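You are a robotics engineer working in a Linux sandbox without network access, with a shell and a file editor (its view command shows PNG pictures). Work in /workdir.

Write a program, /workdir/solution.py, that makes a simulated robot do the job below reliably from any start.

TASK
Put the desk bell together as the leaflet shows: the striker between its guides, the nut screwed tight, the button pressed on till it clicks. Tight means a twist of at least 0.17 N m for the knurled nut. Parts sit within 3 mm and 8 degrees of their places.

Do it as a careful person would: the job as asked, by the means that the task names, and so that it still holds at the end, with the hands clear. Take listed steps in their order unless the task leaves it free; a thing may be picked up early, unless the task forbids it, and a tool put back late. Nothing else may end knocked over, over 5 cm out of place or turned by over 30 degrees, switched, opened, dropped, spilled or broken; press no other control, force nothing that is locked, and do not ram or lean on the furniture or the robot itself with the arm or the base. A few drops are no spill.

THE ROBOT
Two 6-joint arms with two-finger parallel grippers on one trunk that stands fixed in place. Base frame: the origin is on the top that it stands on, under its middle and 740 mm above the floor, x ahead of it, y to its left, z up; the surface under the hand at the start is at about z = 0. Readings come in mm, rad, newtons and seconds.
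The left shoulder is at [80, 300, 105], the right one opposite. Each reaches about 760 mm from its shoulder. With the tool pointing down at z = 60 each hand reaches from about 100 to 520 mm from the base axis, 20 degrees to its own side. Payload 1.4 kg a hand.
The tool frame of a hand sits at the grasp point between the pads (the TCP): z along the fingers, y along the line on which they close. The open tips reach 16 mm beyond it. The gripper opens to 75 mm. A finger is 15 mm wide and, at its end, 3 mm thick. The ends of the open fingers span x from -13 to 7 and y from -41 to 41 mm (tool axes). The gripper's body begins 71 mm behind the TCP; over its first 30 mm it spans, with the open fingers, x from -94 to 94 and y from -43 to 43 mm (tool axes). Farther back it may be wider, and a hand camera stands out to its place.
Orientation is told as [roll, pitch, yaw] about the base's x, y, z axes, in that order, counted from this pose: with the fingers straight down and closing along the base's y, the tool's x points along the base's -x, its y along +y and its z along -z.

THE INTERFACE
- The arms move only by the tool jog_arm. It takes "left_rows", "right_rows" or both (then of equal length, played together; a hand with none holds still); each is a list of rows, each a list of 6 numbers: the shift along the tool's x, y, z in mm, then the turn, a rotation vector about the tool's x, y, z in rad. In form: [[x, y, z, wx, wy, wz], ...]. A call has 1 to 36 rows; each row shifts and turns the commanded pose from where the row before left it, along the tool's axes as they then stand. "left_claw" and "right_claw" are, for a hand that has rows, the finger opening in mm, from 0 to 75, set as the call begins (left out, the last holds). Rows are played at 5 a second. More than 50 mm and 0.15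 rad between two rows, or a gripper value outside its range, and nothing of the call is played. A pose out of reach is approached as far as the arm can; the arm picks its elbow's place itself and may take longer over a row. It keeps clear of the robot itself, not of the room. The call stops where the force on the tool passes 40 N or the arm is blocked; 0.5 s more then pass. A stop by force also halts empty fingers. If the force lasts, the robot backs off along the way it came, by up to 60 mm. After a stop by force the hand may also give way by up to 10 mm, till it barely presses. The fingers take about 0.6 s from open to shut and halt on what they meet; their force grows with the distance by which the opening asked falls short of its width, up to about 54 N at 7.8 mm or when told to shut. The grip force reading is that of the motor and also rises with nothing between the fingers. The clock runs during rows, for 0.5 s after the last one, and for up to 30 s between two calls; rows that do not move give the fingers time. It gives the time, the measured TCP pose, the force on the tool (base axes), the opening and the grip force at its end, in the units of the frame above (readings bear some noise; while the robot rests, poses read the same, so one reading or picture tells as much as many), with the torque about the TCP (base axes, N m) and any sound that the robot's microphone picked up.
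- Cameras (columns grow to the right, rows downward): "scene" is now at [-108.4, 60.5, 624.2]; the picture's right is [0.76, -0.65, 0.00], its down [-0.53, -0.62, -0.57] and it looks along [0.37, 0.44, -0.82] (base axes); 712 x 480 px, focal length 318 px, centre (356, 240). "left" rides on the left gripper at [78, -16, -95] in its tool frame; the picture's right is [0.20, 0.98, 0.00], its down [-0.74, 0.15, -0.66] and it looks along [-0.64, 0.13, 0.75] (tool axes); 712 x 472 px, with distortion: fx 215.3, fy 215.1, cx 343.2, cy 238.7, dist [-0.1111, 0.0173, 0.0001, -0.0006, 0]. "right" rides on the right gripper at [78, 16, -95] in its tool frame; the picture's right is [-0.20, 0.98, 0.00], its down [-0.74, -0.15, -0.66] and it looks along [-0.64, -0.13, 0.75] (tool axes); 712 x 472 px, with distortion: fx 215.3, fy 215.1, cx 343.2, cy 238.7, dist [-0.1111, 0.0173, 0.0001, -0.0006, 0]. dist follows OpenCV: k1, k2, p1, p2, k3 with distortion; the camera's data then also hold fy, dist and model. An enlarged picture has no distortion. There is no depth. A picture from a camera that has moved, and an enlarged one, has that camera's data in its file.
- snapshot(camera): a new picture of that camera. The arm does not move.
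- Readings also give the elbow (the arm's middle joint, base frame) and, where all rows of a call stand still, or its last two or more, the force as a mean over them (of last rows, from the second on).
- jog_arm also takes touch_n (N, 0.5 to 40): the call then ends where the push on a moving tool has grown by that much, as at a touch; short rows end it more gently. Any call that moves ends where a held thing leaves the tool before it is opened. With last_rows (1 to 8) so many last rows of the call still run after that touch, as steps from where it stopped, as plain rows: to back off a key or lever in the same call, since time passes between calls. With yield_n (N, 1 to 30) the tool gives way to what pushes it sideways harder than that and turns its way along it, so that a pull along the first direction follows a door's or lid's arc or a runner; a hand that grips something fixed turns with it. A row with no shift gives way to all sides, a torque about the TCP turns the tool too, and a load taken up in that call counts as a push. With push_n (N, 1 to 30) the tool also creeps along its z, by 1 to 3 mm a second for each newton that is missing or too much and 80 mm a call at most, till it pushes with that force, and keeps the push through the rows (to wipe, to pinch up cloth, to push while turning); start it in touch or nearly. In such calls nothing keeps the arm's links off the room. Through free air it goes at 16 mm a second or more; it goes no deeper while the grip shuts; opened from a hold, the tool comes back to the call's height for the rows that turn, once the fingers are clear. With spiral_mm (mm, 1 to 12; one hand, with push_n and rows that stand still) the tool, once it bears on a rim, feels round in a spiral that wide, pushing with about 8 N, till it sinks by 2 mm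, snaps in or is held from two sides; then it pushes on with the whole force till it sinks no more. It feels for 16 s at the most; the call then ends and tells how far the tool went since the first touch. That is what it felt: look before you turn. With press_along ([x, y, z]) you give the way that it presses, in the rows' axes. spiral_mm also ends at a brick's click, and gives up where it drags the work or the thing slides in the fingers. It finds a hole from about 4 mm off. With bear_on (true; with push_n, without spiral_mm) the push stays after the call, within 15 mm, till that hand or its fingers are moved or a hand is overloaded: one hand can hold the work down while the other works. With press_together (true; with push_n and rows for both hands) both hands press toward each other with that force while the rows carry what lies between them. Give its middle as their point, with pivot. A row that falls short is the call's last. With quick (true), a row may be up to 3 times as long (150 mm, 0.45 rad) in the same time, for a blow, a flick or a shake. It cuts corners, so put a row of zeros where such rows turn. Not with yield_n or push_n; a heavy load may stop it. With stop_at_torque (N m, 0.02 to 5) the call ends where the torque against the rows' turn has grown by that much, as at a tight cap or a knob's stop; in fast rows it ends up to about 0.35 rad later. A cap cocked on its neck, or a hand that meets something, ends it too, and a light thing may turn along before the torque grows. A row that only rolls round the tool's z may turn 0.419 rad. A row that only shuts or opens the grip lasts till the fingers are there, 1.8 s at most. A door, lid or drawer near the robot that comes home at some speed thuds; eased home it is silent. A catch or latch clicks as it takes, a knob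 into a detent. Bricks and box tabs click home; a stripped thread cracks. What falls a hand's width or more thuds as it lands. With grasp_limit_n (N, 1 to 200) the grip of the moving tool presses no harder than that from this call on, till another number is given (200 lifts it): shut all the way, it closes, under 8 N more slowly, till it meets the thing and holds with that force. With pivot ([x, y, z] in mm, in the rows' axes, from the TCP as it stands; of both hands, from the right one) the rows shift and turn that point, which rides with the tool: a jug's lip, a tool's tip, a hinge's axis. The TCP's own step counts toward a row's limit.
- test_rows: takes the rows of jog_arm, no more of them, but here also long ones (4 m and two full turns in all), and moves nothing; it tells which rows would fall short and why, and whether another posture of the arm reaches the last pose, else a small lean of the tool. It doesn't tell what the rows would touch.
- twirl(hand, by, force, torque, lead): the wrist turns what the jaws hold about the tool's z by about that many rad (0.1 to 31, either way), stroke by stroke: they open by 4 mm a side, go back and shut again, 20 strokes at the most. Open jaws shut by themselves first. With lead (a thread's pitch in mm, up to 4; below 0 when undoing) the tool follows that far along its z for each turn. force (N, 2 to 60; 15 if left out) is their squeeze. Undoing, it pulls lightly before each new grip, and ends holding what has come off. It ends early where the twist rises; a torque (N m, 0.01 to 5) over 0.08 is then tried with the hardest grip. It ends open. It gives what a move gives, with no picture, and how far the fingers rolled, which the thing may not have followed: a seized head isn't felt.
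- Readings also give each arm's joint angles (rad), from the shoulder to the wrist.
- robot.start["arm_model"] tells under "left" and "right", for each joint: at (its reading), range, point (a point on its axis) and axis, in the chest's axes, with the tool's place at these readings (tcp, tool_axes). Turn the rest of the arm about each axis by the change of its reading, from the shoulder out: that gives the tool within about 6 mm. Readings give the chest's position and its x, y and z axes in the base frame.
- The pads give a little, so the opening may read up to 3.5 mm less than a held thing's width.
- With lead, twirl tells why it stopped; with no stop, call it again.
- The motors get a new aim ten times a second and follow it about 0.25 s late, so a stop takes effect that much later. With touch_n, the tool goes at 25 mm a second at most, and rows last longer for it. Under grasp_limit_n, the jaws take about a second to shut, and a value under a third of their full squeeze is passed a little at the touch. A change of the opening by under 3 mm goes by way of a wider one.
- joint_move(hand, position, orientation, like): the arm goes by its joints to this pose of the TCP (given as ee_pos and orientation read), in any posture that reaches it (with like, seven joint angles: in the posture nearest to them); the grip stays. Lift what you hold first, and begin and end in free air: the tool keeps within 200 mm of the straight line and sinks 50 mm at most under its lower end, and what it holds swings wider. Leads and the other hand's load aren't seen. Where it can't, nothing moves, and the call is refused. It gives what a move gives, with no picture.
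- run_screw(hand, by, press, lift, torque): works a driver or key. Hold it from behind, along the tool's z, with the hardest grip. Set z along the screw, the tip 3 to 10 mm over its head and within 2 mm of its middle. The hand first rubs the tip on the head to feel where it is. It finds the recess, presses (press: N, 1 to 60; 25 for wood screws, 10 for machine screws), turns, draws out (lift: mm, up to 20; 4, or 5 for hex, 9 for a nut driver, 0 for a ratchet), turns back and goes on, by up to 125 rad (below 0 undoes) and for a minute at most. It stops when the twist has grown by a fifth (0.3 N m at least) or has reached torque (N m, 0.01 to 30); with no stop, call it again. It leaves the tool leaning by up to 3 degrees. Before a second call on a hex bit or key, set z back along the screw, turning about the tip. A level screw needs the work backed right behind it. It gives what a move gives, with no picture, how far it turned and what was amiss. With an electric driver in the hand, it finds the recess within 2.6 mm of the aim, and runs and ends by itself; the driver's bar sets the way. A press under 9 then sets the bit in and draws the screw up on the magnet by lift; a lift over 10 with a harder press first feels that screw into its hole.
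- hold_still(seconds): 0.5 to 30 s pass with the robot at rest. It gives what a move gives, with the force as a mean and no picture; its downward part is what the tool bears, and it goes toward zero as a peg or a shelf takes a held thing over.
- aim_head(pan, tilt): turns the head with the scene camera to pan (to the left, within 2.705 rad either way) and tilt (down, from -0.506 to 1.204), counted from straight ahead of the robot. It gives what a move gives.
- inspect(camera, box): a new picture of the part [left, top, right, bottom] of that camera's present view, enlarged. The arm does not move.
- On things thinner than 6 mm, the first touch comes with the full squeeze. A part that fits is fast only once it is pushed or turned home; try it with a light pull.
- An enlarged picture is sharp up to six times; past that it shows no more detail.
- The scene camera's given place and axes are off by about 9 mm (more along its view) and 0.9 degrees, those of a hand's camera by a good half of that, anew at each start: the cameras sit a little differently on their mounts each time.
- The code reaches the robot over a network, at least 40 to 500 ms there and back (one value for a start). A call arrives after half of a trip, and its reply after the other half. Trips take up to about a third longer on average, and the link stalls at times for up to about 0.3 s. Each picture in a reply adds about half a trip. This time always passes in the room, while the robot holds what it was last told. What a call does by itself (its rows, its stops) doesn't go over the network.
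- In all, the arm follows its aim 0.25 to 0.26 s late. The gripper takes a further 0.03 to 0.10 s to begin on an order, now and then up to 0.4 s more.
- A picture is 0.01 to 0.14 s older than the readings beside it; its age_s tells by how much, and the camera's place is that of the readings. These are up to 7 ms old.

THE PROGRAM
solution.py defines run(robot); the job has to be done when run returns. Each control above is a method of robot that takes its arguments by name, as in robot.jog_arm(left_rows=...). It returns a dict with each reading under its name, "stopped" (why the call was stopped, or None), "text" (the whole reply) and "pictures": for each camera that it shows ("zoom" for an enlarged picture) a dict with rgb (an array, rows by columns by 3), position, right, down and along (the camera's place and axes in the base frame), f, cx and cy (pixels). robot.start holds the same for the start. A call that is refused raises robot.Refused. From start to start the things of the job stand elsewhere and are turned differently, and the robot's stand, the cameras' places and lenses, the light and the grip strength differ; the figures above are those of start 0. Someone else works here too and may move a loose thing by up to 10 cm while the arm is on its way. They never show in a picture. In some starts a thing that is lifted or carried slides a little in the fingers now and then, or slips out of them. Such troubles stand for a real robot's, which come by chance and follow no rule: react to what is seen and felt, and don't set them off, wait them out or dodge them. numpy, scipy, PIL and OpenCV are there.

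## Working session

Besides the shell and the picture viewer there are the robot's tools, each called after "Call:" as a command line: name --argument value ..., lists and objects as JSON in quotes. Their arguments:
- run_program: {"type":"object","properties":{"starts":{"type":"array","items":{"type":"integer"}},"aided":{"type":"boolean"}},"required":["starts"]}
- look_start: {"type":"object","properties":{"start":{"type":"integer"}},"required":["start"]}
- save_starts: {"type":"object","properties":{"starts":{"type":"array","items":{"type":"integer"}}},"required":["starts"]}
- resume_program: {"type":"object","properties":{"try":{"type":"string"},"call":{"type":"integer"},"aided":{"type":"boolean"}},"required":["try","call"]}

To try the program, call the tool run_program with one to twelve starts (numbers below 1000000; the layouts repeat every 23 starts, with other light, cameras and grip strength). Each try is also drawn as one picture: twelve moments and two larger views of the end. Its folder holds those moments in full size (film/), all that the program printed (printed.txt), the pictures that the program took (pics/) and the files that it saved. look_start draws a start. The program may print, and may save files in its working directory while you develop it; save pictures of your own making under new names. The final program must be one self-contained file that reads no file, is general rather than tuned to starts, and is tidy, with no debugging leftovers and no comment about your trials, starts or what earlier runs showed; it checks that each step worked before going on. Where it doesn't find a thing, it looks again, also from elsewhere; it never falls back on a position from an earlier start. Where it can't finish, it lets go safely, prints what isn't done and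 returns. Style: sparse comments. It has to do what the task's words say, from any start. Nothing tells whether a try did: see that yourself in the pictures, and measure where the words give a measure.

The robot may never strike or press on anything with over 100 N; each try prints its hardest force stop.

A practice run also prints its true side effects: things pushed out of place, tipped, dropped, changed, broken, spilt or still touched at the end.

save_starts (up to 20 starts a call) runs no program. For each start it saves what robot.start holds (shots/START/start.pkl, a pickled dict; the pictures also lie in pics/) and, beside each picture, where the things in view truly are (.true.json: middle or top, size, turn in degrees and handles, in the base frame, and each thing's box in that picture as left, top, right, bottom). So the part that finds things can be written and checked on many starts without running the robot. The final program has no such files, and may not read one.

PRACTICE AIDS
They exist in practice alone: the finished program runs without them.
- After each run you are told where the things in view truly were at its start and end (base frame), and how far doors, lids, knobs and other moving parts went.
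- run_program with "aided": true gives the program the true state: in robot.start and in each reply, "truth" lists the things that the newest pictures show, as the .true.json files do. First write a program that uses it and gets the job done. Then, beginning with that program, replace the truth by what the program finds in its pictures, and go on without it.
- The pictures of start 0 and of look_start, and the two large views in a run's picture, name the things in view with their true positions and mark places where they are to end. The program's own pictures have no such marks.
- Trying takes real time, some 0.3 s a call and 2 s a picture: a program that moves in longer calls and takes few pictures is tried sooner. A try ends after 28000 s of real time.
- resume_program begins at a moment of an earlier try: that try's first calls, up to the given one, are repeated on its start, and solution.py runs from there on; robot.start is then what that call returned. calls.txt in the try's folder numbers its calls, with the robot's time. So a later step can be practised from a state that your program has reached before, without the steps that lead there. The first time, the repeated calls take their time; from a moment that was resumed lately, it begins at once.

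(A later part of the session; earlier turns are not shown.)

```bash
cd /workdir && cat runs/029_start1/printed.txt | cut -c1-220 | head -220
```

```text
  14.4 [1] fingers 0.885 [-6.85  1.53 14.83]
  14.4 vote 277 0.40767226 sum 277 0.408 0.107
  14.4 [2] foot 0.670 True [272.05 374.96  -0.01] -82.806 moved [-7.95  1.96 -0.01] sur 0.821 scale 1.000
  18.3 [3] foot 0.093 False [272.05 374.96  -0.01] -82.806 moved [0. 0. 0.] sur 0.821 scale 1.038
  21.3 [4] foot 0.137 False [272.05 374.96  -0.01] -82.806 moved [0. 0. 0.] sur 0.821 scale 1.012
  24.0 [5] foot 0.123 False [272.05 374.96  -0.01] -82.806 moved [0. 0. 0.] sur 0.821 scale 0.978
  28.4 [6] foot 0.125 False [272.05 374.96  -0.01] -82.806 moved [0. 0. 0.] sur 0.821 scale 0.982
  32.3 [7] foot 0.152 False [272.05 374.96  -0.01] -82.806 moved [0. 0. 0.] sur 0.821 scale 0.952
  35.1 [8] foot 0.121 False [272.05 374.96  -0.01] -82.806 moved [0. 0. 0.] sur 0.821 scale 0.960
  35.1 body [  0.01  -3.02  -7.31  28.24   1.54  -0.62   0.     0.66   1.93   7.1    8.     0.   420.    30.23 100.25  80.65  79.96  29.98   0.    -0.    -0.     0.     0.    -0.    -0.03   0.61   0.01]
foot est [272.05 374.96  -0.01] -82.80565405850446 true {'name': 'bell foot', 'centre': [333.0, 338.0, 28.0], 'size': [84.0, 84.0, 55.0], 'yaw': -81.0, 'tilt': 0, 'foot_top_z': [0.0, 55.0]}
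checkpoint beforestriker after call 49
  52.2 grip striker 0 11.000 [-0.39  0.61  1.43  1.1   1.57  0.66]
  60.1 [9] striker 0.643 True [407.05 407.99   0.  ] 59.402 moved [-8.2   2.49  0.  ] sur 0.042 scale 1.001
  62.0 [10] striker 0.731 True [406.88 407.05   0.  ] 59.379 moved [-0.16 -0.94 -0.  ] sur 2.712 scale 1.002
  63.7 [11] striker 0.755 True [405.88 406.54  -0.  ] 59.339 moved [-1.   -0.51 -0.  ] sur 1.544 scale 0.997
  63.7 miss [-0.18 -0.22 -2.58]
  65.2 miss [1.24 0.85 2.67]
  66.5 miss [0.12 0.85 1.63]
  66.5 [12] striker 0.735 True [406.85 406.24   0.  ] 59.381 moved [ 0.97 -0.3   0.  ] sur 7.422 scale 1.003
  66.5 before [ 0.91 -0.35  1.46]
  69.8 shut 10.000 22.800
  69.8 [13] held striker 0.767 d [-0.2  -0.16  0.5 ] [0.04 0.07 0.21] y -0.288 scale 1.005
  71.5 [14] held striker 0.761 d [-0.14 -0.07  0.23] [-0.02 -0.15 -0.12] y -0.306 scale 1.002
  79.8 [15] held striker 0.738 d [-0.23  0.    0.46] [ 0.21  0.28 -0.19] y -0.259 scale 1.004
  79.8 [16] foot 0.208 False [272.05 374.96  -0.01] -82.806 moved [0. 0. 0.] sur 7.422 scale 1.023
  79.8 [17] foot 0.214 False [272.05 374.96  -0.01] -82.806 moved [0. 0. 0.] sur 7.422 scale 0.946
  79.8 AGAIN the foot is not where it was
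LOCATE {'name': 'bell foot', 'centre': [333.0, 338.0, 28.0], 'size': [84.0, 84.0, 55.0], 'yaw': -81.0, 'tilt': 0, 'foot_top_z': [0.0, 55.0]}
  86.0 [18] held striker 0.805 d [-0.13 -0.05  0.15] [-0.07  0.15  0.13] y -0.277 scale 1.002
  86.0 vote 279 0.23973945 sum 279 0.240 0.107
  86.0 [19] foot 0.756 True [324.76 337.58   0.02] -80.803 moved [-8.24 -0.42  0.02] sur 0.928 scale 1.001
  87.9 [20] held striker 0.761 d [-0.01 -0.02  0.04] [-0.16  0.02 -0.11] y -0.264 scale 1.000
  87.9 vote 279 0.23630945 sum 279 0.476 0.145
  87.9 [21] foot 0.654 True [324.53 337.85   0.05] -80.869 moved [-0.23  0.27  0.03] sur 4.098 scale 1.002
  87.9 aside [1.11 0.22] gap 4.488 lean [0.35 0.13]
  89.5 centred [ 0.25 -0.27]
  89.5 [22] held striker 0.766 d [-0.03  0.    0.06] [-0.09  0.15 -0.04] y -0.254 scale 1.001
  89.5 vote 279 0.23966295 sum 279 0.716 0.190
  89.5 [23] foot 0.731 True [325.42 338.48   0.04] -81.040 moved [ 0.89  0.63 -0.01] sur 10.201 scale 0.999
  89.5 aside [0.03 0.31] gap 4.050 lean [ 0.32 -0.06]
  91.3 [24] held striker 0.732 d [-0.29 -0.15  0.56] [-0.2  -0.19 -0.6 ] y -0.337 scale 1.006
  91.3 vote 291 0.10936273 sum 279 0.816 0.196
  91.3 [25] foot 0.653 True [324.65 338.91   0.05] -81.063 moved [-0.77  0.43  0.01] sur 3.392 scale 1.001
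  91.3 entered [ 0.07 -0.97 -6.16] [-2.6, -0.3, 0.0]
  93.6 [26] held striker 0.731 d [-0.07  0.1  -0.05] [ 0.04 -0.11  0.92] y -0.268 scale 1.000
  93.6 vote 279 0.1760228 sum 279 0.992 0.266
  93.6 [27] foot 0.728 True [324.42 338.46   0.07] -81.122 moved [-0.23 -0.45  0.02] sur 8.758 scale 1.000
  93.6 yaw 0.690 [[ 0.51  0.45 23.15] [18.25  0.66 23.16]]
  95.3 [28] held striker 0.786 d [-0.03  0.02  0.18] [ 0.1  -0.4   0.12] y -0.259 scale 1.001
  95.3 vote 289 0.09148033 sum 279 1.036 0.351
  95.3 [29] foot 0.652 True [324.41 338.45   0.06] -81.225 moved [-0.01 -0.01 -0.01] sur 1.495 scale 0.998
  95.3 seated [ 0.35  0.48 14.98] 13 [0.0, 0.3, 1.6]
  98.8 [30] foot 0.655 True [324.25 338.3    0.06] -81.225 moved [-0.16 -0.15  0.01] sur 1.327 scale 1.000
  98.8 [31] on bell striker 0.714 [-0.04  0.15 13.95] [ 0.01  0.17 13.88] [ 0.2  -0.25  0.27]
checkpoint beforespacer after call 106
  98.8 grip spacer 0 16.880 [-0.1   0.85  1.    1.29  1.57 -1.71]
 105.0 [32] spacer 0.865 True [520.76 394.55   0.01] 87.750 moved [-9.24  3.55  0.01] sur 0.149 scale 1.002
 106.7 [33] spacer 0.839 True [520.62 394.07   0.01] 87.750 moved [-0.14 -0.48 -0.  ] sur 1.189 scale 0.997
 108.3 [34] spacer 0.841 True [520.35 393.82   0.  ] 87.750 moved [-0.26 -0.25 -0.  ] sur 1.477 scale 0.995
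 108.3 miss [ 0.09 -1.42 -1.45]
 111.8 [35] spacer 0.829 True [520.32 393.84   0.  ] 87.750 moved [-0.04  0.02 -0.  ] sur 0.799 scale 0.998
 111.8 before [ 0.15  1.03 -1.17]
 115.3 shut 15.600 17.200
 115.3 [36] held spacer 0.828 d [-0.05 -0.19 -0.1 ] [ 0.2  -0.35 -0.  ] y -0.053 scale 0.999
 117.0 [37] held spacer 0.777 d [-0.02  0.02  0.  ] [0.08 0.   0.  ] y -0.075 scale 1.000
 120.8 [38] held spacer 0.800 d [-0.12 -0.01 -0.15] [ 0.12 -0.28 -0.  ] y -0.053 scale 0.998
 120.8 [39] foot 0.727 True [323.13 337.86  -0.02] -81.225 moved [-1.13 -0.44 -0.09] sur 0.482 scale 0.999
 122.6 [40] held spacer 0.816 d [-0.17 -0.03 -0.2 ] [-0.    0.16  0.  ] y -0.016 scale 0.998
 122.6 [41] foot 0.766 True [324.05 337.68  -0.  ] -81.225 moved [ 0.92 -0.17  0.02] sur 11.795 scale 1.001
 122.6 aside [2.58 0.95] gap 4.552 lean [0.03 0.12]
 126.2 centred [-0.18  0.25]
 126.2 [42] held spacer 0.813 d [-0.16 -0.03 -0.18] [-0.12  0.08 -0.  ] y 0.008 scale 0.998
 126.2 [43] foot 0.773 True [324.07 337.73  -0.02] -81.225 moved [ 0.02  0.05 -0.02] sur 2.549 scale 0.999
 126.2 aside [-0.38  0.68] gap 4.899 lean [-0.55  0.28]
 128.8 centred [-0.08  0.07]
 128.8 [44] held spacer 0.839 d [-0.1  -0.02 -0.17] [-0.02 -0.01  0.  ] y 0.017 scale 0.998
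 128.8 [45] foot 0.771 True [323.94 337.84  -0.02] -81.225 moved [-0.13  0.11 -0.  ] sur 8.530 scale 1.001
 128.8 aside [-0.15  0.41] gap 5.018 lean [-0.59  0.31]
 130.7 [46] held spacer 0.803 d [-0.08  0.   -0.12] [ 0.07 -0.19 -0.  ] y 0.004 scale 0.999
 130.7 [47] foot 0.766 True [324.39 337.26  -0.  ] -81.225 moved [ 0.45 -0.58  0.02] sur 5.526 scale 1.000
 130.7 entered [-0.24 -0.81 -6.97] [-2.7, 0.3, -1.0]
 133.1 [48] held spacer 0.737 d [-0.26  0.03 -0.34] [ 0.38  0.32 -0.  ] y 0.000 scale 0.996
 133.1 [49] foot 0.704 True [324.18 337.53  -0.  ] -81.225 moved [-0.21  0.27 -0.  ] sur 0.773 scale 1.000
 133.1 seated [ 0.34  0.25 17.05] 17 [-0.5, 0.7, 2.1]
 137.2 [50] foot 0.722 True [324.12 337.89  -0.  ] -81.225 moved [-0.06  0.36  0.  ] sur 6.539 scale 1.002
 137.2 [51] on bell spacer 0.768 [-0.03  0.37 17.67] [ 0.25  0.43 17.52] [ 0.19 -0.72  0.  ]
checkpoint beforewasher after call 138
 137.2 grip washer 0.120 22 [-0.42  0.93  0.84  1.25  1.58  0.07]
 148.4 [52] washer 0.680 True [479.6  493.14  13.99] -152.000 moved [-10.4    2.14  -0.01] sur 0.127 scale 0.998
 150.0 [53] washer 0.714 True [479.71 493.72  14.  ] -152.000 moved [0.11 0.59 0.01] sur 0.929 scale 1.001
 151.7 [54] washer 0.715 True [479.88 493.4   13.99] -152.000 moved [ 0.17 -0.32 -0.01] sur 3.275 scale 1.000
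 151.7 miss [-0.8  -0.19 -2.  ]
 153.2 miss [-0.9  -0.24  1.15]
 153.2 [55] washer 0.708 True [479.86 493.4   13.99] -152.000 moved [-0.02 -0.    0.  ] sur 0.062 scale 1.001
 153.2 before [ 0.98 -0.2   1.12]
 156.5 shut 20.500 11.300
 156.5 [56] held washer 0.653 d [ 0.16  0.03 -0.04] [0.42 0.01 0.  ] y -0.026 scale 1.001
 158.2 [57] held washer 0.639 d [-0.06 -0.   -0.06] [0.04 0.05 0.  ] y -0.019 scale 0.999
 165.6 [58] held washer 0.620 d [-0.76 -0.16 -0.68] [0.02 0.17 0.  ] y 0.126 scale 0.991
 165.6 [59] foot 0.788 True [323.97 339.04  -0.04] -81.225 moved [-0.15  1.15 -0.03] sur 0.388 scale 0.999
 167.4 [60] held washer 0.614 d [-0.4  -0.09 -0.44] [ 0.04 -0.03  0.  ] y 0.103 scale 0.995
 167.4 [61] foot 0.792 True [324.08 339.29  -0.03] -81.225 moved [0.11 0.25 0.01] sur 4.571 scale 1.001
 167.4 aside [-0.07 -0.52] gap 6.087 lean [-0.37  0.01]
 169.1 [62] held washer 0.787 d [-0.15 -0.04 -0.15] [-0.01 -0.11 -0.  ] y 0.081 scale 0.998
 169.1 [63] foot 0.739 True [323.55 339.47  -0.06] -81.225 moved [-0.53  0.17 -0.03] sur 1.439 scale 0.999
 169.1 entered [-0.37 -0.75 -6.71] [-2.0, -1.4, -0.1]
 170.8 [64] held washer 0.821 d [0.33 0.1  0.31] [ 0.02 -0.47 -0.  ] y -0.035 scale 1.004
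 170.8 [65] foot 0.687 True [322.96 338.64  -0.04] -81.225 moved [-0.59 -0.83  0.02] sur 4.110 scale 1.000
 170.8 seated [-0.21  0.56 38.61] 39 [4.9, 0.0, -0.2]
 173.6 [66] foot 0.758 True [323.09 338.26  -0.02] -81.225 moved [ 0.13 -0.38  0.02] sur 7.691 scale 0.998
 173.6 [67] on bell washer 0.765 [-0.11  0.56 38.74] [-0.67  0.45 39.48] [-0.17  0.42 -0.  ]
checkpoint beforegong after call 163
 173.6 grip gong 0 58 [ 0.42 -0.01  2.29  0.87  1.57 -0.05]
 180.6 [68] gong 0.383 False [242. 221.   0.] 153.000 moved [0. 0. 0.] sur 7.691 scale 1.032
 180.6 [69] gong 0.488 True [230.73 221.16   0.01] 153.000 moved [-11.27   0.16   0.01] sur 0.060 scale 1.002
 182.4 [70] gong 0.690 True [230.98 220.9    0.04] 153.000 moved [ 0.25 -0.27  0.03] sur 3.007 scale 1.004
 184.1 [71] gong 0.730 True [231.07 220.95   0.07] 153.000 moved [0.1  0.05 0.03] sur 0.682 scale 1.004
 184.1 miss [-0.19 -1.35 -2.42]
 188.8 miss [-1.68 -0.64 -0.95]
 192.1 miss [-0.6  -0.33 -0.99]
 192.1 [72] gong 0.711 True [231.36 221.03   0.09] 153.000 moved [0.29 0.08 0.02] sur 1.346 scale 1.002
 192.1 before [-0.09  0.18 -0.8 ]
 195.4 shut 57.500 16.200
 195.4 [73] held gong 0.766 d [ 0.23 -0.17  0.24] [ 0.51  0.69 -0.  ] y 0.044 scale 1.003
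 197.2 [74] held gong 0.782 d [0.18 0.01 0.1 ] [ 0.02  0.23 -0.  ] y 0.048 scale 1.002
 201.8 [75] held gong 0.772 d [0.18 0.04 0.2 ] [-0.02  0.09  0.  ] y 0.023 scale 1.003
 201.8 [76] foot 0.855 True [322.41 339.12  -0.01] -81.225 moved [-0.68  0.87  0.01] sur 0.880 scale 1.000
 204.4 [77] held gong 0.814 d [0.11 0.03 0.15] [-0.04 -0.04 -0.  ] y 0.024 scale 1.002
 204.4 [78] foot 0.758 True [322.34 339.52  -0.02] -81.225 moved [-0.08  0.39 -0.01] sur 6.216 scale 1.000
 204.4 aside [ 1.2  -0.26] gap 5.388 lean [-0.1  -0.19]
 207.1 centred [0.02 0.04]
 207.1 [79] held gong 0.806 d [ 0.07 -0.01  0.07] [-0.02  0.02  0.  ] y 0.051 scale 1.001
 207.1 [80] foot 0.788 True [322.41 339.62  -0.01] -81.225 moved [0.07 0.1  0.01] sur 4.238 scale 1.000
 207.1 aside [ 0.25 -0.08] gap 5.348 lean [ 0.02 -0.19]
 208.9 [81] held gong 0.851 d [-0.02 -0.08  0.01] [ 0.36 -0.    0.  ] y 0.142 scale 1.000
 208.9 [82] foot 0.735 True [322.29 339.1    0.02] -81.225 moved [-0.12 -0.51  0.03] sur 16.076 scale 1.000
 208.9 entered [ 0.04 -0.67 -6.88] [-3.0, 1.2, -0.3]
 210.9 [83] held gong 0.811 d [-0.09  0.01 -0.05] [-0.18  0.03  0.  ] y 0.137 scale 0.999
 210.9 [84] foot 0.704 True [322.81 340.04   0.01] -81.225 moved [ 0.52  0.94 -0.01] sur 7.847 scale 1.000
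 210.9 seated [ 0.39  0.11 17.39] 17 [3.9, -0.6, 0.7]
 214.3 [85] foot 0.745 True [322.85 339.74   0.04] -81.225 moved [ 0.04 -0.31  0.03] sur 4.370 scale 1.000
 214.3 [86] on bell gong 0.734 [ 0.01 -0.05 17.35] [ 0.01 -0.08 17.41] [-0.06 -0.08  0.  ]
checkpoint beforenut after call 201
 214.3 grip nut 0 25.000 [ 0.26  0.04  2.23  0.87  1.57 -1.4 ]
 217.9 [87] nut 0.771 True [302.21 278.93  -0.01] 85.000 moved [-8.79  0.93 -0.01] sur 0.054 scale 0.998
 220.2 [88] nut 0.793 True [302.11 278.79  -0.01] 85.000 moved [-0.1  -0.14 -0.  ] sur 0.288 scale 0.998
 221.7 [89] nut 0.784 True [301.84 278.54  -0.  ] 85.000 moved [-0.27 -0.25  0.01] sur 3.584 scale 0.998
 221.7 miss [ 0.17 -0.4  -4.3 ]
 223.2 miss [ 1.65 -1.14 -0.68]
 224.2 [90] nut 0.781 True [301.91 278.37   0.  ] 85.000 moved [ 0.08 -0.17  0.  ] sur 1.438 scale 0.998
 224.2 before [-0.4  -0.04 -0.44]
 227.4 shut 24.000 16.200
 227.4 [91] held nut 0.794 d [-0.08 -0.02  0.15] [-0.15 -0.02 -0.  ] y -0.073 scale 1.001
 229.2 [92] held nut 0.801 d [-0.06 -0.01 -0.09] [-0.    0.21 -0.  ] y -0.052 scale 0.999
 232.0 [93] held nut 0.805 d [-0.13 -0.05 -0.11] [ 0.06 -0.21  0.  ] y -0.003 scale 0.999
 232.0 [94] foot 0.837 True [322.51 339.12  -0.  ] -81.225 moved [-0.34 -0.61 -0.04] sur 0.828 scale 1.000
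 233.9 [95] held nut 0.787 d [-0.06 -0.   -0.11] [-0.01  0.05  0.  ] y -0.013 scale 0.999
 233.9 [96] foot 0.841 True [322.78 339.2   -0.01] -81.225 moved [ 0.28  0.07 -0.  ] sur 6.122 scale 1.000
 233.9 aside [ 0.98 -0.09] gap 5.225 lean [-0.1   0.08]
 236.7 centred [ 0.27 -0.05]
 236.7 [97] held nut 0.789 d [-0.02  0.   -0.03] [ 0.04 -0.07  0.  ] y -0.026 scale 1.000
 236.7 [98] foot 0.848 True [322.79 339.16  -0.  ] -81.225 moved [ 0.   -0.04  0.  ] sur 0.679 scale 1.000
 236.7 aside [ 0.41 -0.05] gap 5.164 lean [-0.1   0.14]
 238.6 [99] held nut 0.739 d [ 0.17  0.04 -0.04] [-1.08 -0.27 -0.  ] y -0.080 scale 1.001
 238.6 [100] foot 0.721 True [322.5  339.46   0.02] -81.225 moved [-0.28  0.31  0.02] sur 4.371 scale 1.002
 238.6 entered [-0.11  0.11 -5.41] [-5.2, 0.7, 1.5]
 238.6 [101] held nut 0.773 d [ 0.03 -0.    0.04] [-0.4  -0.02  0.  ] y -0.074 scale 1.000
 238.6 [102] foot 0.738 True [322.83 339.68   0.03] -81.225 moved [0.33 0.21 0.02] sur 2.936 scale 1.000
 238.6 seated [-0.    0.01 49.6 ] 45 [-5.2, 0.7, 1.5]
 242.7 [103] foot 0.698 True [322.69 339.71  -0.  ] -81.225 moved [-0.14  0.03 -0.03] sur 3.109 scale 0.998
 242.7 [104] on bell nut 0.747 [-0.    0.   49.86] [-0.28 -0.01 50.21] [ 0.13  0.35 -0.  ]
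checkpoint loose after call 227
 242.7 sweep 0 4.100
 257.1 [105] foot 0.720 True [326.82 339.42  -0.09] -81.225 moved [ 4.12 -0.29 -0.09] sur 9.912 scale 0.999
 259.1 [106] foot 0.708 True [326.02 339.6   -0.11] -81.225 moved [-0.8   0.18 -0.02] sur 6.756 scale 0.996
 259.1 [107] on bell nut 0.813 [-0.02  0.02 50.06] [ 0.27  0.28 50.41] [ 0.5  -0.55  0.  ]
 261.9 regrip [-1.21 -0.3  -0.92] [-0.86 -0.01 -1.  ]
 280.1 twists [0.06, 0.11, 0.05, 0.08, 0.11, 0.06, 0.08, 0.11, 0.1, 0.08, 0.08] [2.8, -0.7, 18.1] 23.800
 282.6 [108] foot 0.692 True [326.29 339.69  -0.14] -81.225 moved [ 0.27  0.09 -0.03] sur 1.116 scale 0.999
 294.1 [109] foot 0.690 True [326.49 339.63  -0.17] -81.225 moved [ 0.21 -0.06 -0.03] sur 1.214 scale 0.999
 294.1 [110] on bell nut 0.811 [ 0.   -0.   49.16] [ 0.5   0.45 49.84] [ 0.51 -0.57 -0.  ]
 297.0 regrip [-0.05  0.7   2.28] [-0.2   0.46  1.28]
 315.4 twists [0.07, 0.12, 0.11, 0.08, 0.09, 0.14, 0.18, 0.18, 0.21, 0.17, 0.16] [3.1, -0.5, 18.2] 23.000
 317.8 [111] foot 0.685 True [326.24 339.79  -0.19] -81.225 moved [-0.26  0.16 -0.03] sur 1.240 scale 0.999
 329.3 [112] foot 0.682 True [326.34 339.73  -0.2 ] -81.225 moved [ 0.1  -0.06 -0.01] sur 0.553 scale 1.000
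 329.3 [113] on bell nut 0.786 [ 0.01 -0.01 48.28] [ 0.46  0.38 48.9 ] [ 0.4  -0.49  0.  ]
 334.4 regrip [1.13 1.98 2.17] [-0.06  1.13  0.3 ]
 352.7 twists [0.07, 0.07, 0.06, 0.05, 0.08, 0.1, 0.11, 0.1, 0.08, 0.11, 0.13] [2.0, -1.2, 19.0] 23.800
 355.1 [114] foot 0.703 True [326.62 340.04  -0.22] -81.225 moved [ 0.28  0.3  -0.02] sur 1.327 scale 0.999
 366.6 [115] foot 0.700 True [326.3  340.18  -0.24] -81.225 moved [-0.32  0.15 -0.02] sur 1.171 scale 0.999
 366.6 [116] on bell nut 0.823 [-0.    0.   47.43] [ 0.34  0.32 47.89] [ 0.46 -0.46 -0.  ]
 369.7 regrip [ 1.48 -0.85  3.19] [ 0.56 -0.06  1.01]
 387.8 twists [0.06, 0.11, 0.07, 0.1, 0.06, 0.07, 0.12, 0.12, 0.11, 0.13, 0.16] [2.4, -1.0, 19.4] 22.900
 390.2 [117] foot 0.712 True [326.21 339.6   -0.25] -81.225 moved [-0.09 -0.59 -0.01] sur 1.513 scale 0.999
 401.8 [118] foot 0.704 True [325.83 339.79  -0.25] -81.225 moved [-0.38  0.2  -0.01] sur 1.030 scale 0.999
 401.8 [119] on bell nut 0.805 [ 0.   -0.   46.57] [ 0.42  0.36 47.14] [ 0.29 -0.48  0.  ]
 406.9 regrip [-2.39  1.37  1.63] [ 0.28 -0.52  1.45]
 425.1 twists [0.12, 0.04, 0.07, 0.09, 0.09, 0.11, 0.1, 0.11, 0.14, 0.2, 0.16] [2.0, -1.2, 19.3] 23.800
 427.9 [120] foot 0.738 True [326.   339.6   -0.26] -81.225 moved [ 0.17 -0.19 -0.  ] sur 1.144 scale 0.999
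 439.4 [121] foot 0.691 True [325.27 340.1   -0.26] -81.225 moved [-0.73  0.5   0.  ] sur 4.193 scale 1.000
 439.4 [122] on bell nut 0.777 [-0.01  0.01 45.77] [ 0.3   0.28 46.21] [ 0.21 -0.43 -0.  ]
 444.6 regrip [ 0.22 -1.18  2.15] [ 0.45 -1.06  0.94]
 462.9 twists [0.08, 0.11, 0.07, 0.09, 0.06, 0.08, 0.07, 0.11, 0.08, 0.13, 0.11] [2.9, -2.3, 20.0] 23.000
 466.0 [123] foot 0.708 True [325.31 339.96  -0.25] -81.225 moved [ 0.05 -0.14  0.01] sur 1.365 scale 1.001
 477.5 [124] foot 0.699 True [325.19 340.17  -0.25] -81.225 moved [-0.12  0.21 -0.  ] sur 0.905 scale 0.999
 477.5 [125] on bell nut 0.776 [-0.01  0.01 44.91] [ 0.23  0.23 45.28] [ 0.21 -0.21 -0.  ]
 477.5 regrip [-0.02  0.22  1.33] [-0.02  0.22  1.33]
 485.7 twists [0.1, 0.27, 0.62] [-1.7, 0.3, 18.5] 23.600
 489.2 [126] foot 0.751 True [325.03 341.15  -0.25] -81.225 moved [-0.16  0.98 -0.  ] sur 2.533 scale 0.999
 489.2 [127] on bell nut 0.860 [-0.   -0.01 44.48] [ 0.12 -0.04 44.67] [ 0.04 -0.05 -0.  ]
checkpoint beforeplunger after call 375
 489.2 grip plunger 0.620 9.000 [-0.42  0.8   1.02  0.71  1.61  0.05]
 494.0 [128] plunger 0.769 True [568.44 540.84   8.01] -152.000 moved [-9.56  2.84  0.01] sur 0.073 scale 1.001
 495.7 [129] plunger 0.753 True [567.41 540.9    7.98] -152.000 moved [-1.03  0.06 -0.02] sur 6.046 scale 1.004
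 497.3 [130] plunger 0.713 True [567.32 540.98   7.99] -152.000 moved [-0.09  0.09  0.  ] sur 0.458 scale 1.001
 497.3 miss [-0.56  1.46  0.61]
 500.7 [131] plunger 0.720 True [567.8  540.34   7.99] -152.000 moved [ 0.47 -0.64  0.01] sur 28.090 scale 0.999
 500.7 before [0.63 0.2  0.48]
 504.0 shut 7.600 41.900
```

```bash
cd /workdir && cat tab.py | head -40; python tab.py | cut -c1-260; cat shots/3/pics/000_scene.true.json | head -60
```

```text
import json,pickle,glob
import numpy as np
for s in list(range(26))+[46,47]:
    T={}
    for c in ['scene','left','right']:
        for t in json.load(open(f'shots/{s}/pics/000_{c}.true.json'))['things']: T[t['name']]=t
    st=pickle.load(open(f'shots/{s}/start.pkl','rb'))
    print(s,'L',st['left_ee_pos'],st['left_orientation'],'R',st['right_ee_pos'],st['right_orientation'],'head',st['head pan, tilt'],st['pictures']['scene']['position'],st['pictures']['scene']['f'], st['arm_model']['left']['point'][0], st['arm_model']['right']['point'][0])
    print('    ',' | '.join(f"{n.split()[-1]} {[int(x) for x in t['centre']]} {int(t['yaw'])} t{t['tilt']}" for n,t in T.items()))
    print('    ',' | '.join(f"{n.split()[-1]} {[int(x) for x in t['size']]}" for n,t in T.items()))
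0 L [399.8, 292.2, 129.2] [-0.019, -0.003, 0.005] R [304.9, -248.0, 301.9] [0.347, -0.997, -0.19] head [0.866, 0.958] [-108.4   60.5  624.2] 317.7 [60.0, 300.0, -40.9] [60.0, -300.0, -40.9]
     foot [376, 316, 28] -31 t0 | striker [333, 417, 8] 178 t0 | spacer [422, 439, 11] 176 t0 | washer [515, 464, 16] -131 t0 | gong [199, 180, 14] 120 t0 | plunger [581, 539, 36] -131 t2 | nut [257, 392, 5] -163 t0 | button [155, 297, 6] 129 t0 | leaflet [563
     foot [84, 84, 55] | striker [33, 17, 15] | spacer [17, 16, 22] | washer [22, 21, 4] | gong [58, 58, 28] | plunger [9, 9, 55] | nut [25, 24, 10] | button [16, 16, 12] | leaflet [420, 193, 265] | board [150, 60, 26]
1 L [186.9, 628.2, 112.1] [-0.007, 0.009, 0.023] R [304.1, -247.6, 303.2] [0.353, -0.997, -0.195] head [0.817, 0.998] [-107.4   55.9  621.1] 270.7 [60.0, 300.0, -40.9] [60.0, -300.0, -40.9]
     foot [280, 373, 28] -81 t0 | striker [419, 412, 8] 60 t0 | spacer [530, 391, 11] -171 t0 | gong [242, 221, 14] 153 t0 | plunger [578, 538, 36] -152 t2 | nut [311, 278, 5] -50 t0 | button [144, 317, 6] -152 t0 | board [534, 515, 13] -152 t0
     foot [84, 84, 55] | striker [33, 17, 15] | spacer [17, 16, 22] | gong [58, 58, 28] | plunger [9, 9, 55] | nut [25, 24, 10] | button [16, 16, 12] | board [150, 60, 26]
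2 L [157.2, 537.9, 132.3] [-0.012, 0.019, 0.014] R [303.2, -248.6, 303.3] [0.347, -1.0, -0.192] head [0.874, 0.918] [-107.2   63.   627.5] 354.4 [60.0, 300.0, -40.9] [60.0, -300.0, -40.9]
     foot [413, 333, 28] 160 t0 | striker [418, 502, 8] -34 t0 | spacer [273, 352, 11] 157 t0 | washer [490, 439, 16] -155 t0 | gong [307, 270, 14] -77 t0 | plunger [581, 480, 36] -155 t2 | nut [230, 397, 5] -108 t0 | button [128, 243, 6] -107 t0 | board [536,
     foot [84, 84, 55] | striker [33, 17, 15] | spacer [17, 16, 22] | washer [22, 21, 4] | gong [58, 58, 28] | plunger [9, 9, 55] | nut [25, 24, 10] | button [16, 16, 12] | board [150, 60, 26]
3 L [187.1, 626.2, 106.5] [-0.015, 0.009, 0.021] R [302.9, -243.6, 301.8] [0.373, -0.988, -0.192] head [1.007, 0.911] [-115.8   69.9  628. ] 344.3 [60.0, 300.0, -40.9] [60.0, -300.0, -40.9]
     foot [350, 391, 28] -56 t0 | striker [315, 533, 8] -163 t0 | spacer [429, 475, 11] 80 t0 | washer [512, 432, 16] -124 t0 | gong [239, 451, 14] 44 t0 | plunger [568, 514, 36] -124 t2 | nut [269, 256, 5] -170 t0 | button [171, 179, 6] 106 t0 | board [540, 4
     foot [84, 84, 55] | striker [33, 17, 15] | spacer [17, 16, 22] | washer [22, 21, 4] | gong [58, 58, 28] | plunger [9, 9, 55] | nut [25, 24, 10] | button [16, 16, 12] | board [150, 60, 26]
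4 L [400.4, 291.8, 125.3] [-0.021, -0.005, 0.007] R [304.3, -248.1, 301.9] [0.345, -0.995, -0.19] head [0.391, 1.005] [-89.6  29.  620.5] 273.2 [60.0, 300.0, -40.9] [60.0, -300.0, -40.9]
     foot [406, 314, 28] 146 t0 | striker [445, 419, 8] -57 t0 | spacer [330, 610, 11] 2 t0 | gong [266, 244, 14] -13 t0 | nut [224, 367, 5] 73 t0 | button [109, 219, 6] 23 t0 | leaflet [631, 203, 133] -133 t0 | board [557, 476, 13] -118 t0
     foot [84, 84, 55] | striker [33, 17, 15] | spacer [17, 16, 22] | gong [58, 58, 28] | nut [25, 24, 10] | button [16, 16, 12] | leaflet [420, 193, 265] | board [150, 60, 26]
5 L [157.6, 536.3, 138.0] [-0.016, 0.016, 0.017] R [303.9, -248.1, 302.7] [0.351, -0.995, -0.197] head [0.291, 1.04] [-89.6  21.2 617.9] 352.2 [60.0, 300.0, -40.9] [60.0, -300.0, -40.9]
     foot [257, 363, 28] -12 t0 | striker [418, 524, 8] 160 t0 | spacer [468, 331, 11] -111 t0 | washer [541, 447, 16] -112 t0 | gong [394, 283, 14] -27 t0 | plunger [578, 539, 36] -112 t2 | nut [209, 231, 5] -144 t0 | button [137, 335, 6] 11 t0 | board [559, 
     foot [84, 84, 55] | striker [33, 17, 15] | spacer [17, 16, 22] | washer [22, 21, 4] | gong [58, 58, 28] | plunger [9, 9, 55] | nut [25, 24, 10] | button [16, 16, 12] | board [150, 60, 26]
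6 L [398.4, 291.9, 135.9] [-0.021, 0.002, 0.007] R [303.7, -247.7, 302.3] [0.353, -0.991, -0.195] head [0.63, 0.96] [-95.8  46.8 624.2] 364.3 [60.0, 300.0, -40.9] [60.0, -300.0, -40.9]
     foot [262, 364, 28] 149 t0 | striker [441, 408, 8] 125 t0 | spacer [336, 428, 11] -52 t0 | washer [478, 504, 16] -102 t0 | gong [416, 307, 14] 150 t0 | plunger [500, 601, 36] -102 t2 | nut [300, 237, 5] -137 t0 | button [154, 204, 6] -72 t0 | leaflet [553
     foot [84, 84, 55] | striker [33, 17, 15] | spacer [17, 16, 22] | washer [22, 21, 4] | gong [58, 58, 28] | plunger [9, 9, 55] | nut [25, 24, 10] | button [16, 16, 12] | leaflet [420, 193, 265] | board [150, 60, 26]
7 L [398.3, 291.7, 131.2] [-0.024, 0.003, 0.004] R [302.7, -243.6, 302.5] [0.375, -0.991, -0.192] head [0.637, 1.026] [-100.1   44.4  618.9] 340.8 [60.0, 300.0, -40.9] [60.0, -300.0, -40.9]
     foot [290, 346, 28] -85 t0 | striker [271, 460, 8] 160 t0 | spacer [484, 540, 11] -20 t0 | washer [441, 347, 16] -118 t0 | gong [238, 207, 14] 8 t0 | plunger [488, 434, 36] -118 t2 | nut [171, 108, 5] -104 t0 | button [162, 189, 6] -135 t0 | board [464, 3
     foot [84, 84, 55] | striker [33, 17, 15] | spacer [17, 16, 22] | washer [22, 21, 4] | gong [58, 58, 28] | plunger [9, 9, 55] | nut [25, 24, 10] | button [16, 16, 12] | board [150, 60, 26] | leaflet [420, 193, 265]
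8 L [399.5, 292.5, 130.5] [-0.017, 0.0, 0.005] R [302.4, -243.8, 303.4] [0.377, -0.993, -0.196] head [0.923, 1.014] [-114.5   60.2  619.9] 271.7 [60.0, 300.0, -40.9] [60.0, -300.0, -40.9]
     foot [221, 127, 28] 98 t0 | striker [299, 369, 8] 177 t0 | spacer [363, 449, 11] -25 t0 | washer [310, 279, 16] -153 t0 | gong [148, 241, 14] 55 t0 | plunger [398, 325, 36] -153 t2 | nut [115, 70, 5] 23 t0 | button [-8, 249, 6] -35 t0 | board [354, 302, 1
     foot [84, 84, 55] | striker [33, 17, 15] | spacer [17, 16, 22] | washer [22, 21, 4] | gong [58, 58, 28] | plunger [9, 9, 55] | nut [25, 24, 10] | button [16, 16, 12] | board [150, 60, 26] | leaflet [420, 193, 265]
9 L [399.9, 291.8, 128.4] [-0.021, -0.002, 0.007] R [297.1, -248.1, 283.1] [0.344, -0.914, -0.206] head [0.178, 0.997] [-84.4  13.6 621.2] 325.9 [60.0, 300.0, -40.9] [60.0, -300.0, -40.9]
     foot [200, 138, 28] 132 t0 | spacer [318, 335, 11] -152 t0 | washer [384, 278, 16] -132 t0 | gong [287, 236, 14] -117 t0 | plunger [450, 352, 36] -132 t2 | nut [147, 216, 5] -34 t0 | button [107, 28, 6] 168 t0 | board [417, 315, 13] -132 t0 | leaflet [368
     foot [84, 84, 55] | spacer [17, 16, 22] | washer [22, 21, 4] | gong [58, 58, 28] | plunger [9, 9, 55] | nut [25, 24, 10] | button [16, 16, 12] | board [150, 60, 26] | leaflet [420, 193, 265]
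10 L [398.1, 292.4, 140.1] [-0.021, 0.002, 0.009] R [304.2, -247.3, 301.5] [0.354, -0.991, -0.195] head [0.22, 1.037] [-88.   16.  618.2] 360.6 [60.0, 300.0, -40.9] [60.0, -300.0, -40.9]
     foot [235, 174, 28] -118 t0 | striker [172, 316, 8] -123 t0 | spacer [140, 221, 11] 76 t0 | washer [412, 274, 16] -108 t0 | gong [170, 70, 14] -14 t0 | plunger [442, 368, 36] -108 t2 | nut [80, 136, 5] 11 t0 | button [23, 166, 6] -121 t0 | board [427, 321
     foot [84, 84, 55] | striker [33, 17, 15] | spacer [17, 16, 22] | washer [22, 21, 4] | gong [58, 58, 28] | plunger [9, 9, 55] | nut [25, 24, 10] | button [16, 16, 12] | board [150, 60, 26] | leaflet [420, 193, 265]
11 L [157.5, 535.5, 125.8] [-0.019, 0.016, 0.016] R [302.8, -243.2, 302.2] [0.379, -0.988, -0.194] head [0.421, 0.789] [-77.6  36.7 638.7] 269.2 [60.0, 300.0, -40.9] [60.0, -300.0, -40.9]
     foot [421, 333, 28] -166 t0 | striker [278, 403, 8] -177 t0 | spacer [422, 522, 11] -174 t0 | gong [289, 193, 14] 55 t0 | nut [212, 389, 5] -33 t0 | button [166, 196, 6] -71 t0 | leaflet [470, 96, 133] -129 t0 | board [577, 440, 13] -168 t0
     foot [84, 84, 55] | striker [33, 17, 15] | spacer [17, 16, 22] | gong [58, 58, 28] | nut [25, 24, 10] | button [16, 16, 12] | leaflet [420, 193, 265] | board [150, 60, 26]
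12 L [157.7, 536.8, 135.3] [-0.016, 0.016, 0.016] R [305.0, -247.5, 301.9] [0.365, -0.991, -0.213] head [0.435, 0.983] [-89.4  32.8 622.4] 330.6 [60.0, 300.0, -40.9] [60.0, -300.0, -40.9]
     foot [285, 145, 28] 62 t0 | striker [249, 495, 8] 167 t0 | spacer [583, 450, 11] 129 t0 | washer [384, 399, 16] -129 t0 | gong [259, 322, 14] 5 t0 | plunger [447, 476, 36] -129 t2 | nut [151, 196, 5] -159 t0 | button [101, 123, 6] 105 t0 | board [416, 438
     foot [84, 84, 55] | striker [33, 17, 15] | spacer [17, 16, 22] | washer [22, 21, 4] | gong [58, 58, 28] | plunger [9, 9, 55] | nut [25, 24, 10] | button [16, 16, 12] | board [150, 60, 26] | leaflet [420, 193, 265]
13 L [186.0, 626.6, 106.4] [-0.014, 0.014, 0.021] R [303.4, -243.1, 302.7] [0.377, -0.991, -0.192] head [0.969, 1.058] [-119.1   59.6  616.7] 296.1 [60.0, 300.0, -40.9] [60.0, -300.0, -40.9]
     foot [229, 451, 28] 60 t0 | striker [348, 485, 8] -7 t0 | spacer [418, 269, 11] -23 t0 | washer [445, 533, 16] -103 t0 | gong [372, 354, 14] -14 t0 | plunger [468, 630, 36] -103 t2 | nut [229, 332, 5] 110 t0 | button [190, 258, 6] 109 t0 | board [456, 582
     foot [84, 84, 55] | striker [33, 17, 15] | spacer [17, 16, 22] | washer [22, 21, 4] | gong [58, 58, 28] | plunger [9, 9, 55] | nut [25, 24, 10] | button [16, 16, 12] | board [150, 60, 26]
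14 L [306.1, 293.3, 120.2] [-0.019, 0.002, 0.009] R [398.7, -292.4, 125.5] [0.019, 0.007, -0.009] head [0.616, 1.18] [-109.2   36.   608.5] 300.5 [60.0, 300.0, -40.9] [60.0, -300.0, -40.9]
     foot [112, 118, 28] -159 t0 | striker [1, 240, 8] 149 t0 | spacer [103, 468, 11] 17 t0 | washer [244, 266, 16] -74 t0 | gong [224, 23, 14] 39 t0 | plunger [217, 362, 36] -74 t2 | nut [143, 23, 5] 119 t0 | button [101, -37, 6] 113 t0 | leaflet [436, 237, 1
     foot [84, 84, 55] | striker [33, 17, 15] | spacer [17, 16, 22] | washer [22, 21, 4] | gong [58, 58, 28] | plunger [9, 9, 55] | nut [25, 24, 10] | button [16, 16, 12] | leaflet [420, 193, 265] | board [150, 60, 26] | hood [146, 86, 80] | cassette [130, 58,
15 L [398.5, 291.7, 115.0] [-0.023, 0.004, 0.007] R [304.0, -247.3, 301.5] [0.351, -0.99, -0.192] head [0.375, 0.998] [-88.7  28.1 621.2] 291.2 [60.0, 300.0, -40.9] [60.0, -300.0, -40.9]
     foot [343, 260, 28] -42 t0 | striker [214, 327, 8] -77 t0 | spacer [321, 358, 11] 49 t0 | washer [444, 340, 16] -118 t0 | gong [170, 142, 14] 120 t0 | plunger [492, 428, 36] -118 t2 | nut [226, 255, 5] -114 t0 | button [70, 99, 6] 84 t0 | board [468, 384,
     foot [84, 84, 55] | striker [33, 17, 15] | spacer [17, 16, 22] | washer [22, 21, 4] | gong [58, 58, 28] | plunger [9, 9, 55] | nut [25, 24, 10] | button [16, 16, 12] | board [150, 60, 26] | leaflet [420, 193, 265]
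16 L [399.7, 292.4, 111.3] [-0.017, -0.002, 0.009] R [304.6, -247.5, 302.4] [0.353, -0.995, -0.194] head [0.188, 1.025] [-86.6  14.1 619.2] 358.9 [60.0, 300.0, -40.9] [60.0, -300.0, -40.9]
     foot [423, 288, 28] 134 t0 | striker [326, 339, 8] -80 t0 | spacer [410, 406, 11] 54 t0 | washer [523, 378, 16] -121 t0 | gong [281, 100, 14] -28 t0 | nut [258, 337, 5] 150 t0 | button [120, 234, 6] 64 t0 | board [548, 420, 13] -121 t0 | leaflet [524, 91,
     foot [84, 84, 55] | striker [33, 17, 15] | spacer [17, 16, 22] | washer [22, 21, 4] | gong [58, 58, 28] | nut [25, 24, 10] | button [16, 16, 12] | board [150, 60, 26] | leaflet [420, 193, 265]
17 L [157.1, 537.0, 124.3] [-0.014, 0.021, 0.014] R [304.6, -246.5, 302.9] [0.358, -0.997, -0.195] head [0.611, 0.791] [-86.2  51.7 638.5] 310.0 [60.0, 300.0, -40.9] [60.0, -300.0, -40.9]
     foot [363, 373, 28] 7 t0 | striker [251, 495, 8] -136 t0 | spacer [320, 581, 11] 171 t0 | washer [456, 446, 16] -152 t0 | gong [298, 224, 14] 15 t0 | nut [257, 400, 5] -118 t0 | button [278, 316, 6] -167 t0 | board [500, 470, 13] -152 t0
     foot [84, 84, 55] | striker [33, 17, 15] | spacer [17, 16, 22] | washer [22, 21, 4] | gong [58, 58, 28] | nut [25, 24, 10] | button [16, 16, 12] | board [150, 60, 26]
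18 L [400.4, 292.8, 125.0] [-0.018, -0.007, 0.005] R [304.5, -245.6, 303.9] [0.363, -0.997, -0.196] head [0.525, 0.887] [-86.9  42.3 630.1] 293.8 [60.0, 300.0, -40.9] [60.0, -300.0, -40.9]
     foot [284, 239, 28] -50 t0 | striker [174, 290, 8] -14 t0 | spacer [333, 399, 11] -106 t0 | washer [376, 315, 16] -140 t0 | gong [187, 137, 14] 99 t0 | plunger [453, 379, 36] -140 t2 | nut [120, 212, 5] 175 t0 | button [104, 120, 6] 22 t0 | board [415, 34
     foot [84, 84, 55] | striker [33, 17, 15] | spacer [17, 16, 22] | washer [22, 21, 4] | gong [58, 58, 28] | plunger [9, 9, 55] | nut [25, 24, 10] | button [16, 16, 12] | board [150, 60, 26] | leaflet [420, 193, 265]
19 L [158.9, 537.8, 138.1] [-0.016, 0.011, 0.015] R [304.7, -246.8, 302.6] [0.356, -0.996, -0.195] head [0.513, 0.881] [-86.2  41.5 630.6] 302.1 [60.0, 300.0, -40.9] [60.0, -300.0, -40.9]
     foot [388, 360, 28] 60 t0 | striker [292, 490, 8] -35 t0 | spacer [202, 369, 11] 25 t0 | washer [551, 398, 16] -137 t0 | gong [342, 260, 14] -44 t0 | plunger [625, 465, 36] -137 t2 | nut [279, 387, 5] 124 t0 | button [123, 390, 6] -112 t0
     foot [84, 84, 55] | striker [33, 17, 15] | spacer [17, 16, 22] | washer [22, 21, 4] | gong [58, 58, 28] | plunger [9, 9, 55] | nut [25, 24, 10] | button [16, 16, 12]
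20 L [400.4, 293.1, 124.4] [-0.015, -0.004, 0.01] R [304.2, -247.7, 300.9] [0.347, -0.989, -0.19] head [0.862, 0.993] [-109.9   58.5  621.4] 294.7 [60.0, 300.0, -40.9] [60.0, -300.0, -40.9]
     foot [273, 225, 28] -17 t0 | washer [398, 291, 16] -135 t0 | gong [250, 92, 14] -46 t0 | plunger [468, 361, 36] -135 t2 | nut [116, 151, 5] -142 t0 | button [201, 153, 6] -126 t0 | board [433, 327, 13] -135 t0 | leaflet [520, 99, 133] -135 t0
     foot [84, 84, 55] | washer [22, 21, 4] | gong [58, 58, 28] | plunger [9, 9, 55] | nut [25, 24, 10] | button [16, 16, 12] | board [150, 60, 26] | leaflet [420, 193, 265]
21 L [157.7, 537.2, 128.7] [-0.017, 0.016, 0.014] R [304.2, -247.1, 301.3] [0.356, -0.99, -0.197] head [0.913, 0.794] [-105.    71.1  638.1] 278.3 [60.0, 300.0, -40.9] [60.0, -300.0, -40.9]
     foot [311, 268, 28] 136 t0 | striker [356, 585, 8] -26 t0 | spacer [264, 363, 11] -169 t0 | washer [471, 441, 16] -143 t0 | gong [330, 452, 14] 163 t0 | plunger [551, 501, 36] -143 t2 | nut [355, 347, 5] 81 t0 | button [195, 292, 6] -112 t0 | board [511, 
     foot [84, 84, 55] | striker [33, 17, 15] | spacer [17, 16, 22] | washer [22, 21, 4] | gong [58, 58, 28] | plunger [9, 9, 55] | nut [25, 24, 10] | button [16, 16, 12] | board [150, 60, 26]
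22 L [157.1, 535.8, 123.8] [-0.021, 0.018, 0.014] R [304.4, -247.7, 303.1] [0.353, -0.998, -0.195] head [0.679, 0.761] [-86.5  59.2 638.5] 278.4 [60.0, 300.0, -40.9] [60.0, -300.0, -40.9]
     foot [430, 633, 28] 26 t0 | striker [342, 380, 8] 75 t0 | spacer [261, 423, 11] 35 t0 | gong [270, 297, 14] 64 t0 | nut [230, 161, 5] -53 t0 | button [291, 180, 6] -136 t0 | board [519, 378, 13] -123 t0
     foot [84, 84, 55] | striker [33, 17, 15] | spacer [17, 16, 22] | gong [58, 58, 28] | nut [25, 24, 10] | button [16, 16, 12] | board [150, 60, 26]
23 L [400.1, 292.3, 129.1] [-0.019, -0.004, 0.005] R [305.0, -248.0, 302.2] [0.347, -0.997, -0.19] head [0.878, 0.841] [-104.2   67.   634. ] 310.0 [60.0, 300.0, -40.9] [60.0, -300.0, -40.9]
     foot [376, 316, 28] -31 t0 | striker [333, 417, 8] 178 t0 | spacer [422, 439, 11] 176 t0 | washer [515, 464, 16] -131 t0 | gong [199, 180, 14] 120 t0 | plunger [581, 539, 36] -131 t2 | nut [257, 392, 5] -163 t0 | button [155, 297, 6] 129 t0 | leaflet [563
     foot [84, 84, 55] | striker [33, 17, 15] | spacer [17, 16, 22] | washer [22, 21, 4] | gong [58, 58, 28] | plunger [9, 9, 55] | nut [25, 24, 10] | button [16, 16, 12] | leaflet [420, 193, 265] | board [150, 60, 26]
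24 L [187.0, 628.4, 111.9] [-0.007, 0.009, 0.023] R [304.2, -247.7, 303.1] [0.352, -0.997, -0.196] head [0.225, 0.74] [-69.6  20.7 643.2] 267.6 [60.0, 300.0, -40.9] [60.0, -300.0, -40.9]
     foot [280, 373, 28] -81 t0 | striker [419, 412, 8] 60 t0 | spacer [530, 391, 11] -171 t0 | gong [242, 221, 14] 153 t0 | nut [311, 278, 5] -50 t0 | button [144, 317, 6] -152 t0 | board [534, 515, 13] -152 t0
     foot [84, 84, 55] | striker [33, 17, 15] | spacer [17, 16, 22] | gong [58, 58, 28] | nut [25, 24, 10] | button [16, 16, 12] | board [150, 60, 26]
25 L [157.4, 537.7, 132.2] [-0.012, 0.019, 0.014] R [303.1, -248.5, 303.2] [0.347, -1.0, -0.192] head [0.52, 0.909] [-88.2  41.1 628.2] 367.4 [60.0, 300.0, -40.9] [60.0, -300.0, -40.9]
     foot [413, 333, 28] 160 t0 | striker [418, 502, 8] -34 t0 | spacer [273, 352, 11] 157 t0 | washer [490, 439, 16] -155 t0 | gong [307, 270, 14] -77 t0 | plunger [581, 480, 36] -155 t2 | nut [230, 397, 5] -108 t0 | button [128, 243, 6] -107 t0 | board [536,
     foot [84, 84, 55] | striker [33, 17, 15] | spacer [17, 16, 22] | washer [22, 21, 4] | gong [58, 58, 28] | plunger [9, 9, 55] | nut [25, 24, 10] | button [16, 16, 12] | board [150, 60, 26]
46 L [400.0, 292.3, 129.2] [-0.019, -0.003, 0.005] R [305.0, -248.1, 302.1] [0.347, -0.997, -0.191] head [0.298, 0.805] [-74.7  26.3 637.3] 283.1 [60.0, 300.0, -40.9] [60.0, -300.0, -40.9]
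     foot [376, 316, 28] -31 t0 | striker [333, 417, 8] 178 t0 | spacer [422, 439, 11] 176 t0 | washer [515, 464, 16] -131 t0 | gong [199, 180, 14] 120 t0 | plunger [581, 539, 36] -131 t2 | nut [257, 392, 5] -163 t0 | button [155, 297, 6] 129 t0 | leaflet [563
     foot [84, 84, 55] | striker [33, 17, 15] | spacer [17, 16, 22] | washer [22, 21, 4] | gong [58, 58, 28] | plunger [9, 9, 55] | nut [25, 24, 10] | button [16, 16, 12] | leaflet [420, 193, 265] | board [150, 60, 26]
47 L [187.1, 628.3, 111.7] [-0.007, 0.009, 0.023] R [304.2, -247.6, 303.2] [0.353, -0.998, -0.195] head [0.717, 0.927] [-98.4  53.6 626.7] 350.2 [60.0, 300.0, -40.9] [60.0, -300.0, -40.9]
     foot [280, 373, 28] -81 t0 | striker [419, 412, 8] 60 t0 | spacer [530, 391, 11] -171 t0 | washer [490, 491, 16] -152 t0 | gong [242, 221, 14] 153 t0 | nut [311, 278, 5] -50 t0 | button [144, 317, 6] -152 t0 | board [534, 515, 13] -152 t0
     foot [84, 84, 55] | striker [33, 17, 15] | spacer [17, 16, 22] | washer [22, 21, 4] | gong [58, 58, 28] | nut [25, 24, 10] | button [16, 16, 12] | board [150, 60, 26]
{"time_s": 0.0, "things": [{"name": "bell foot", "centre": [350.0, 391.0, 28.0], "size": [84.0, 84.0, 55.0], "yaw": -56.0, "tilt": 0, "foot_top_z": [0.0, 55.0], "box": [430, 210, 468, 241]}, {"name": "bell striker", "centre": [315.0, 533.0, 8.0], "size": [33.0, 17.0, 15.0], "yaw": -163.0, "tilt": 0, "foot_top_z": [0.0, 15.0], "box": [395, 191, 405, 200]}, {"name": "bell spacer", "centre": [429.0, 475.0, 11.0], "size": [17.0, 16.0, 22.0], "yaw": 80.0, "tilt": 0, "foot_top_z": [0.0, 22.0], "box": [446, 184, 455, 195]}, {"name": "fibre washer", "centre": [512.0, 432.0, 16.0], "size": [22.0, 21.0, 4.0], "yaw": -124.0, "tilt": 0, "foot_top_z": [14.0, 18.0], "box": [483, 182, 493, 189]}, {"name": "bell gong", "centre":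 [239.0, 451.0, 14.0], "size": [58.0, 58.0, 28.0], "yaw": 44.0, "tilt": 0, "foot_top_z": [0.0, 28.0], "box": [382, 217, 408, 241]}, {"name": "bell plunger", "centre": [568.0, 514.0, 36.0], "size": [9.0, 9.0, 55.0], "yaw": -124.0, "tilt": 2, "foot_top_z": [8.0, 63.0], "box": [481, 145, 487, 157]}, {"name": "knurled nut", "centre": [269.0, 256.0, 5.0], "size": [25.0, 24.0, 10.0], "yaw": -170.0, "tilt": 0, "foot_top_z": [0.0, 10.0], "box": [457, 280, 471, 293]}, {"name": "bell button", "centre": [171.0, 179.0, 6.0], "size": [16.0, 16.0, 12.0], "yaw": 106.0, "tilt": 0, "foot_top_z": [0.0, 12.0], "box": [449, 337, 459, 348]}, {"name": "bell parts board", "centre": [540.0, 473.0, 13.0], "size": [150.0, 60.0, 26.0], "yaw": -124.0, "tilt": 0, "foot_top_z": [0.0, 26.0], "box": [466, 155, 501, 197]}]}
```

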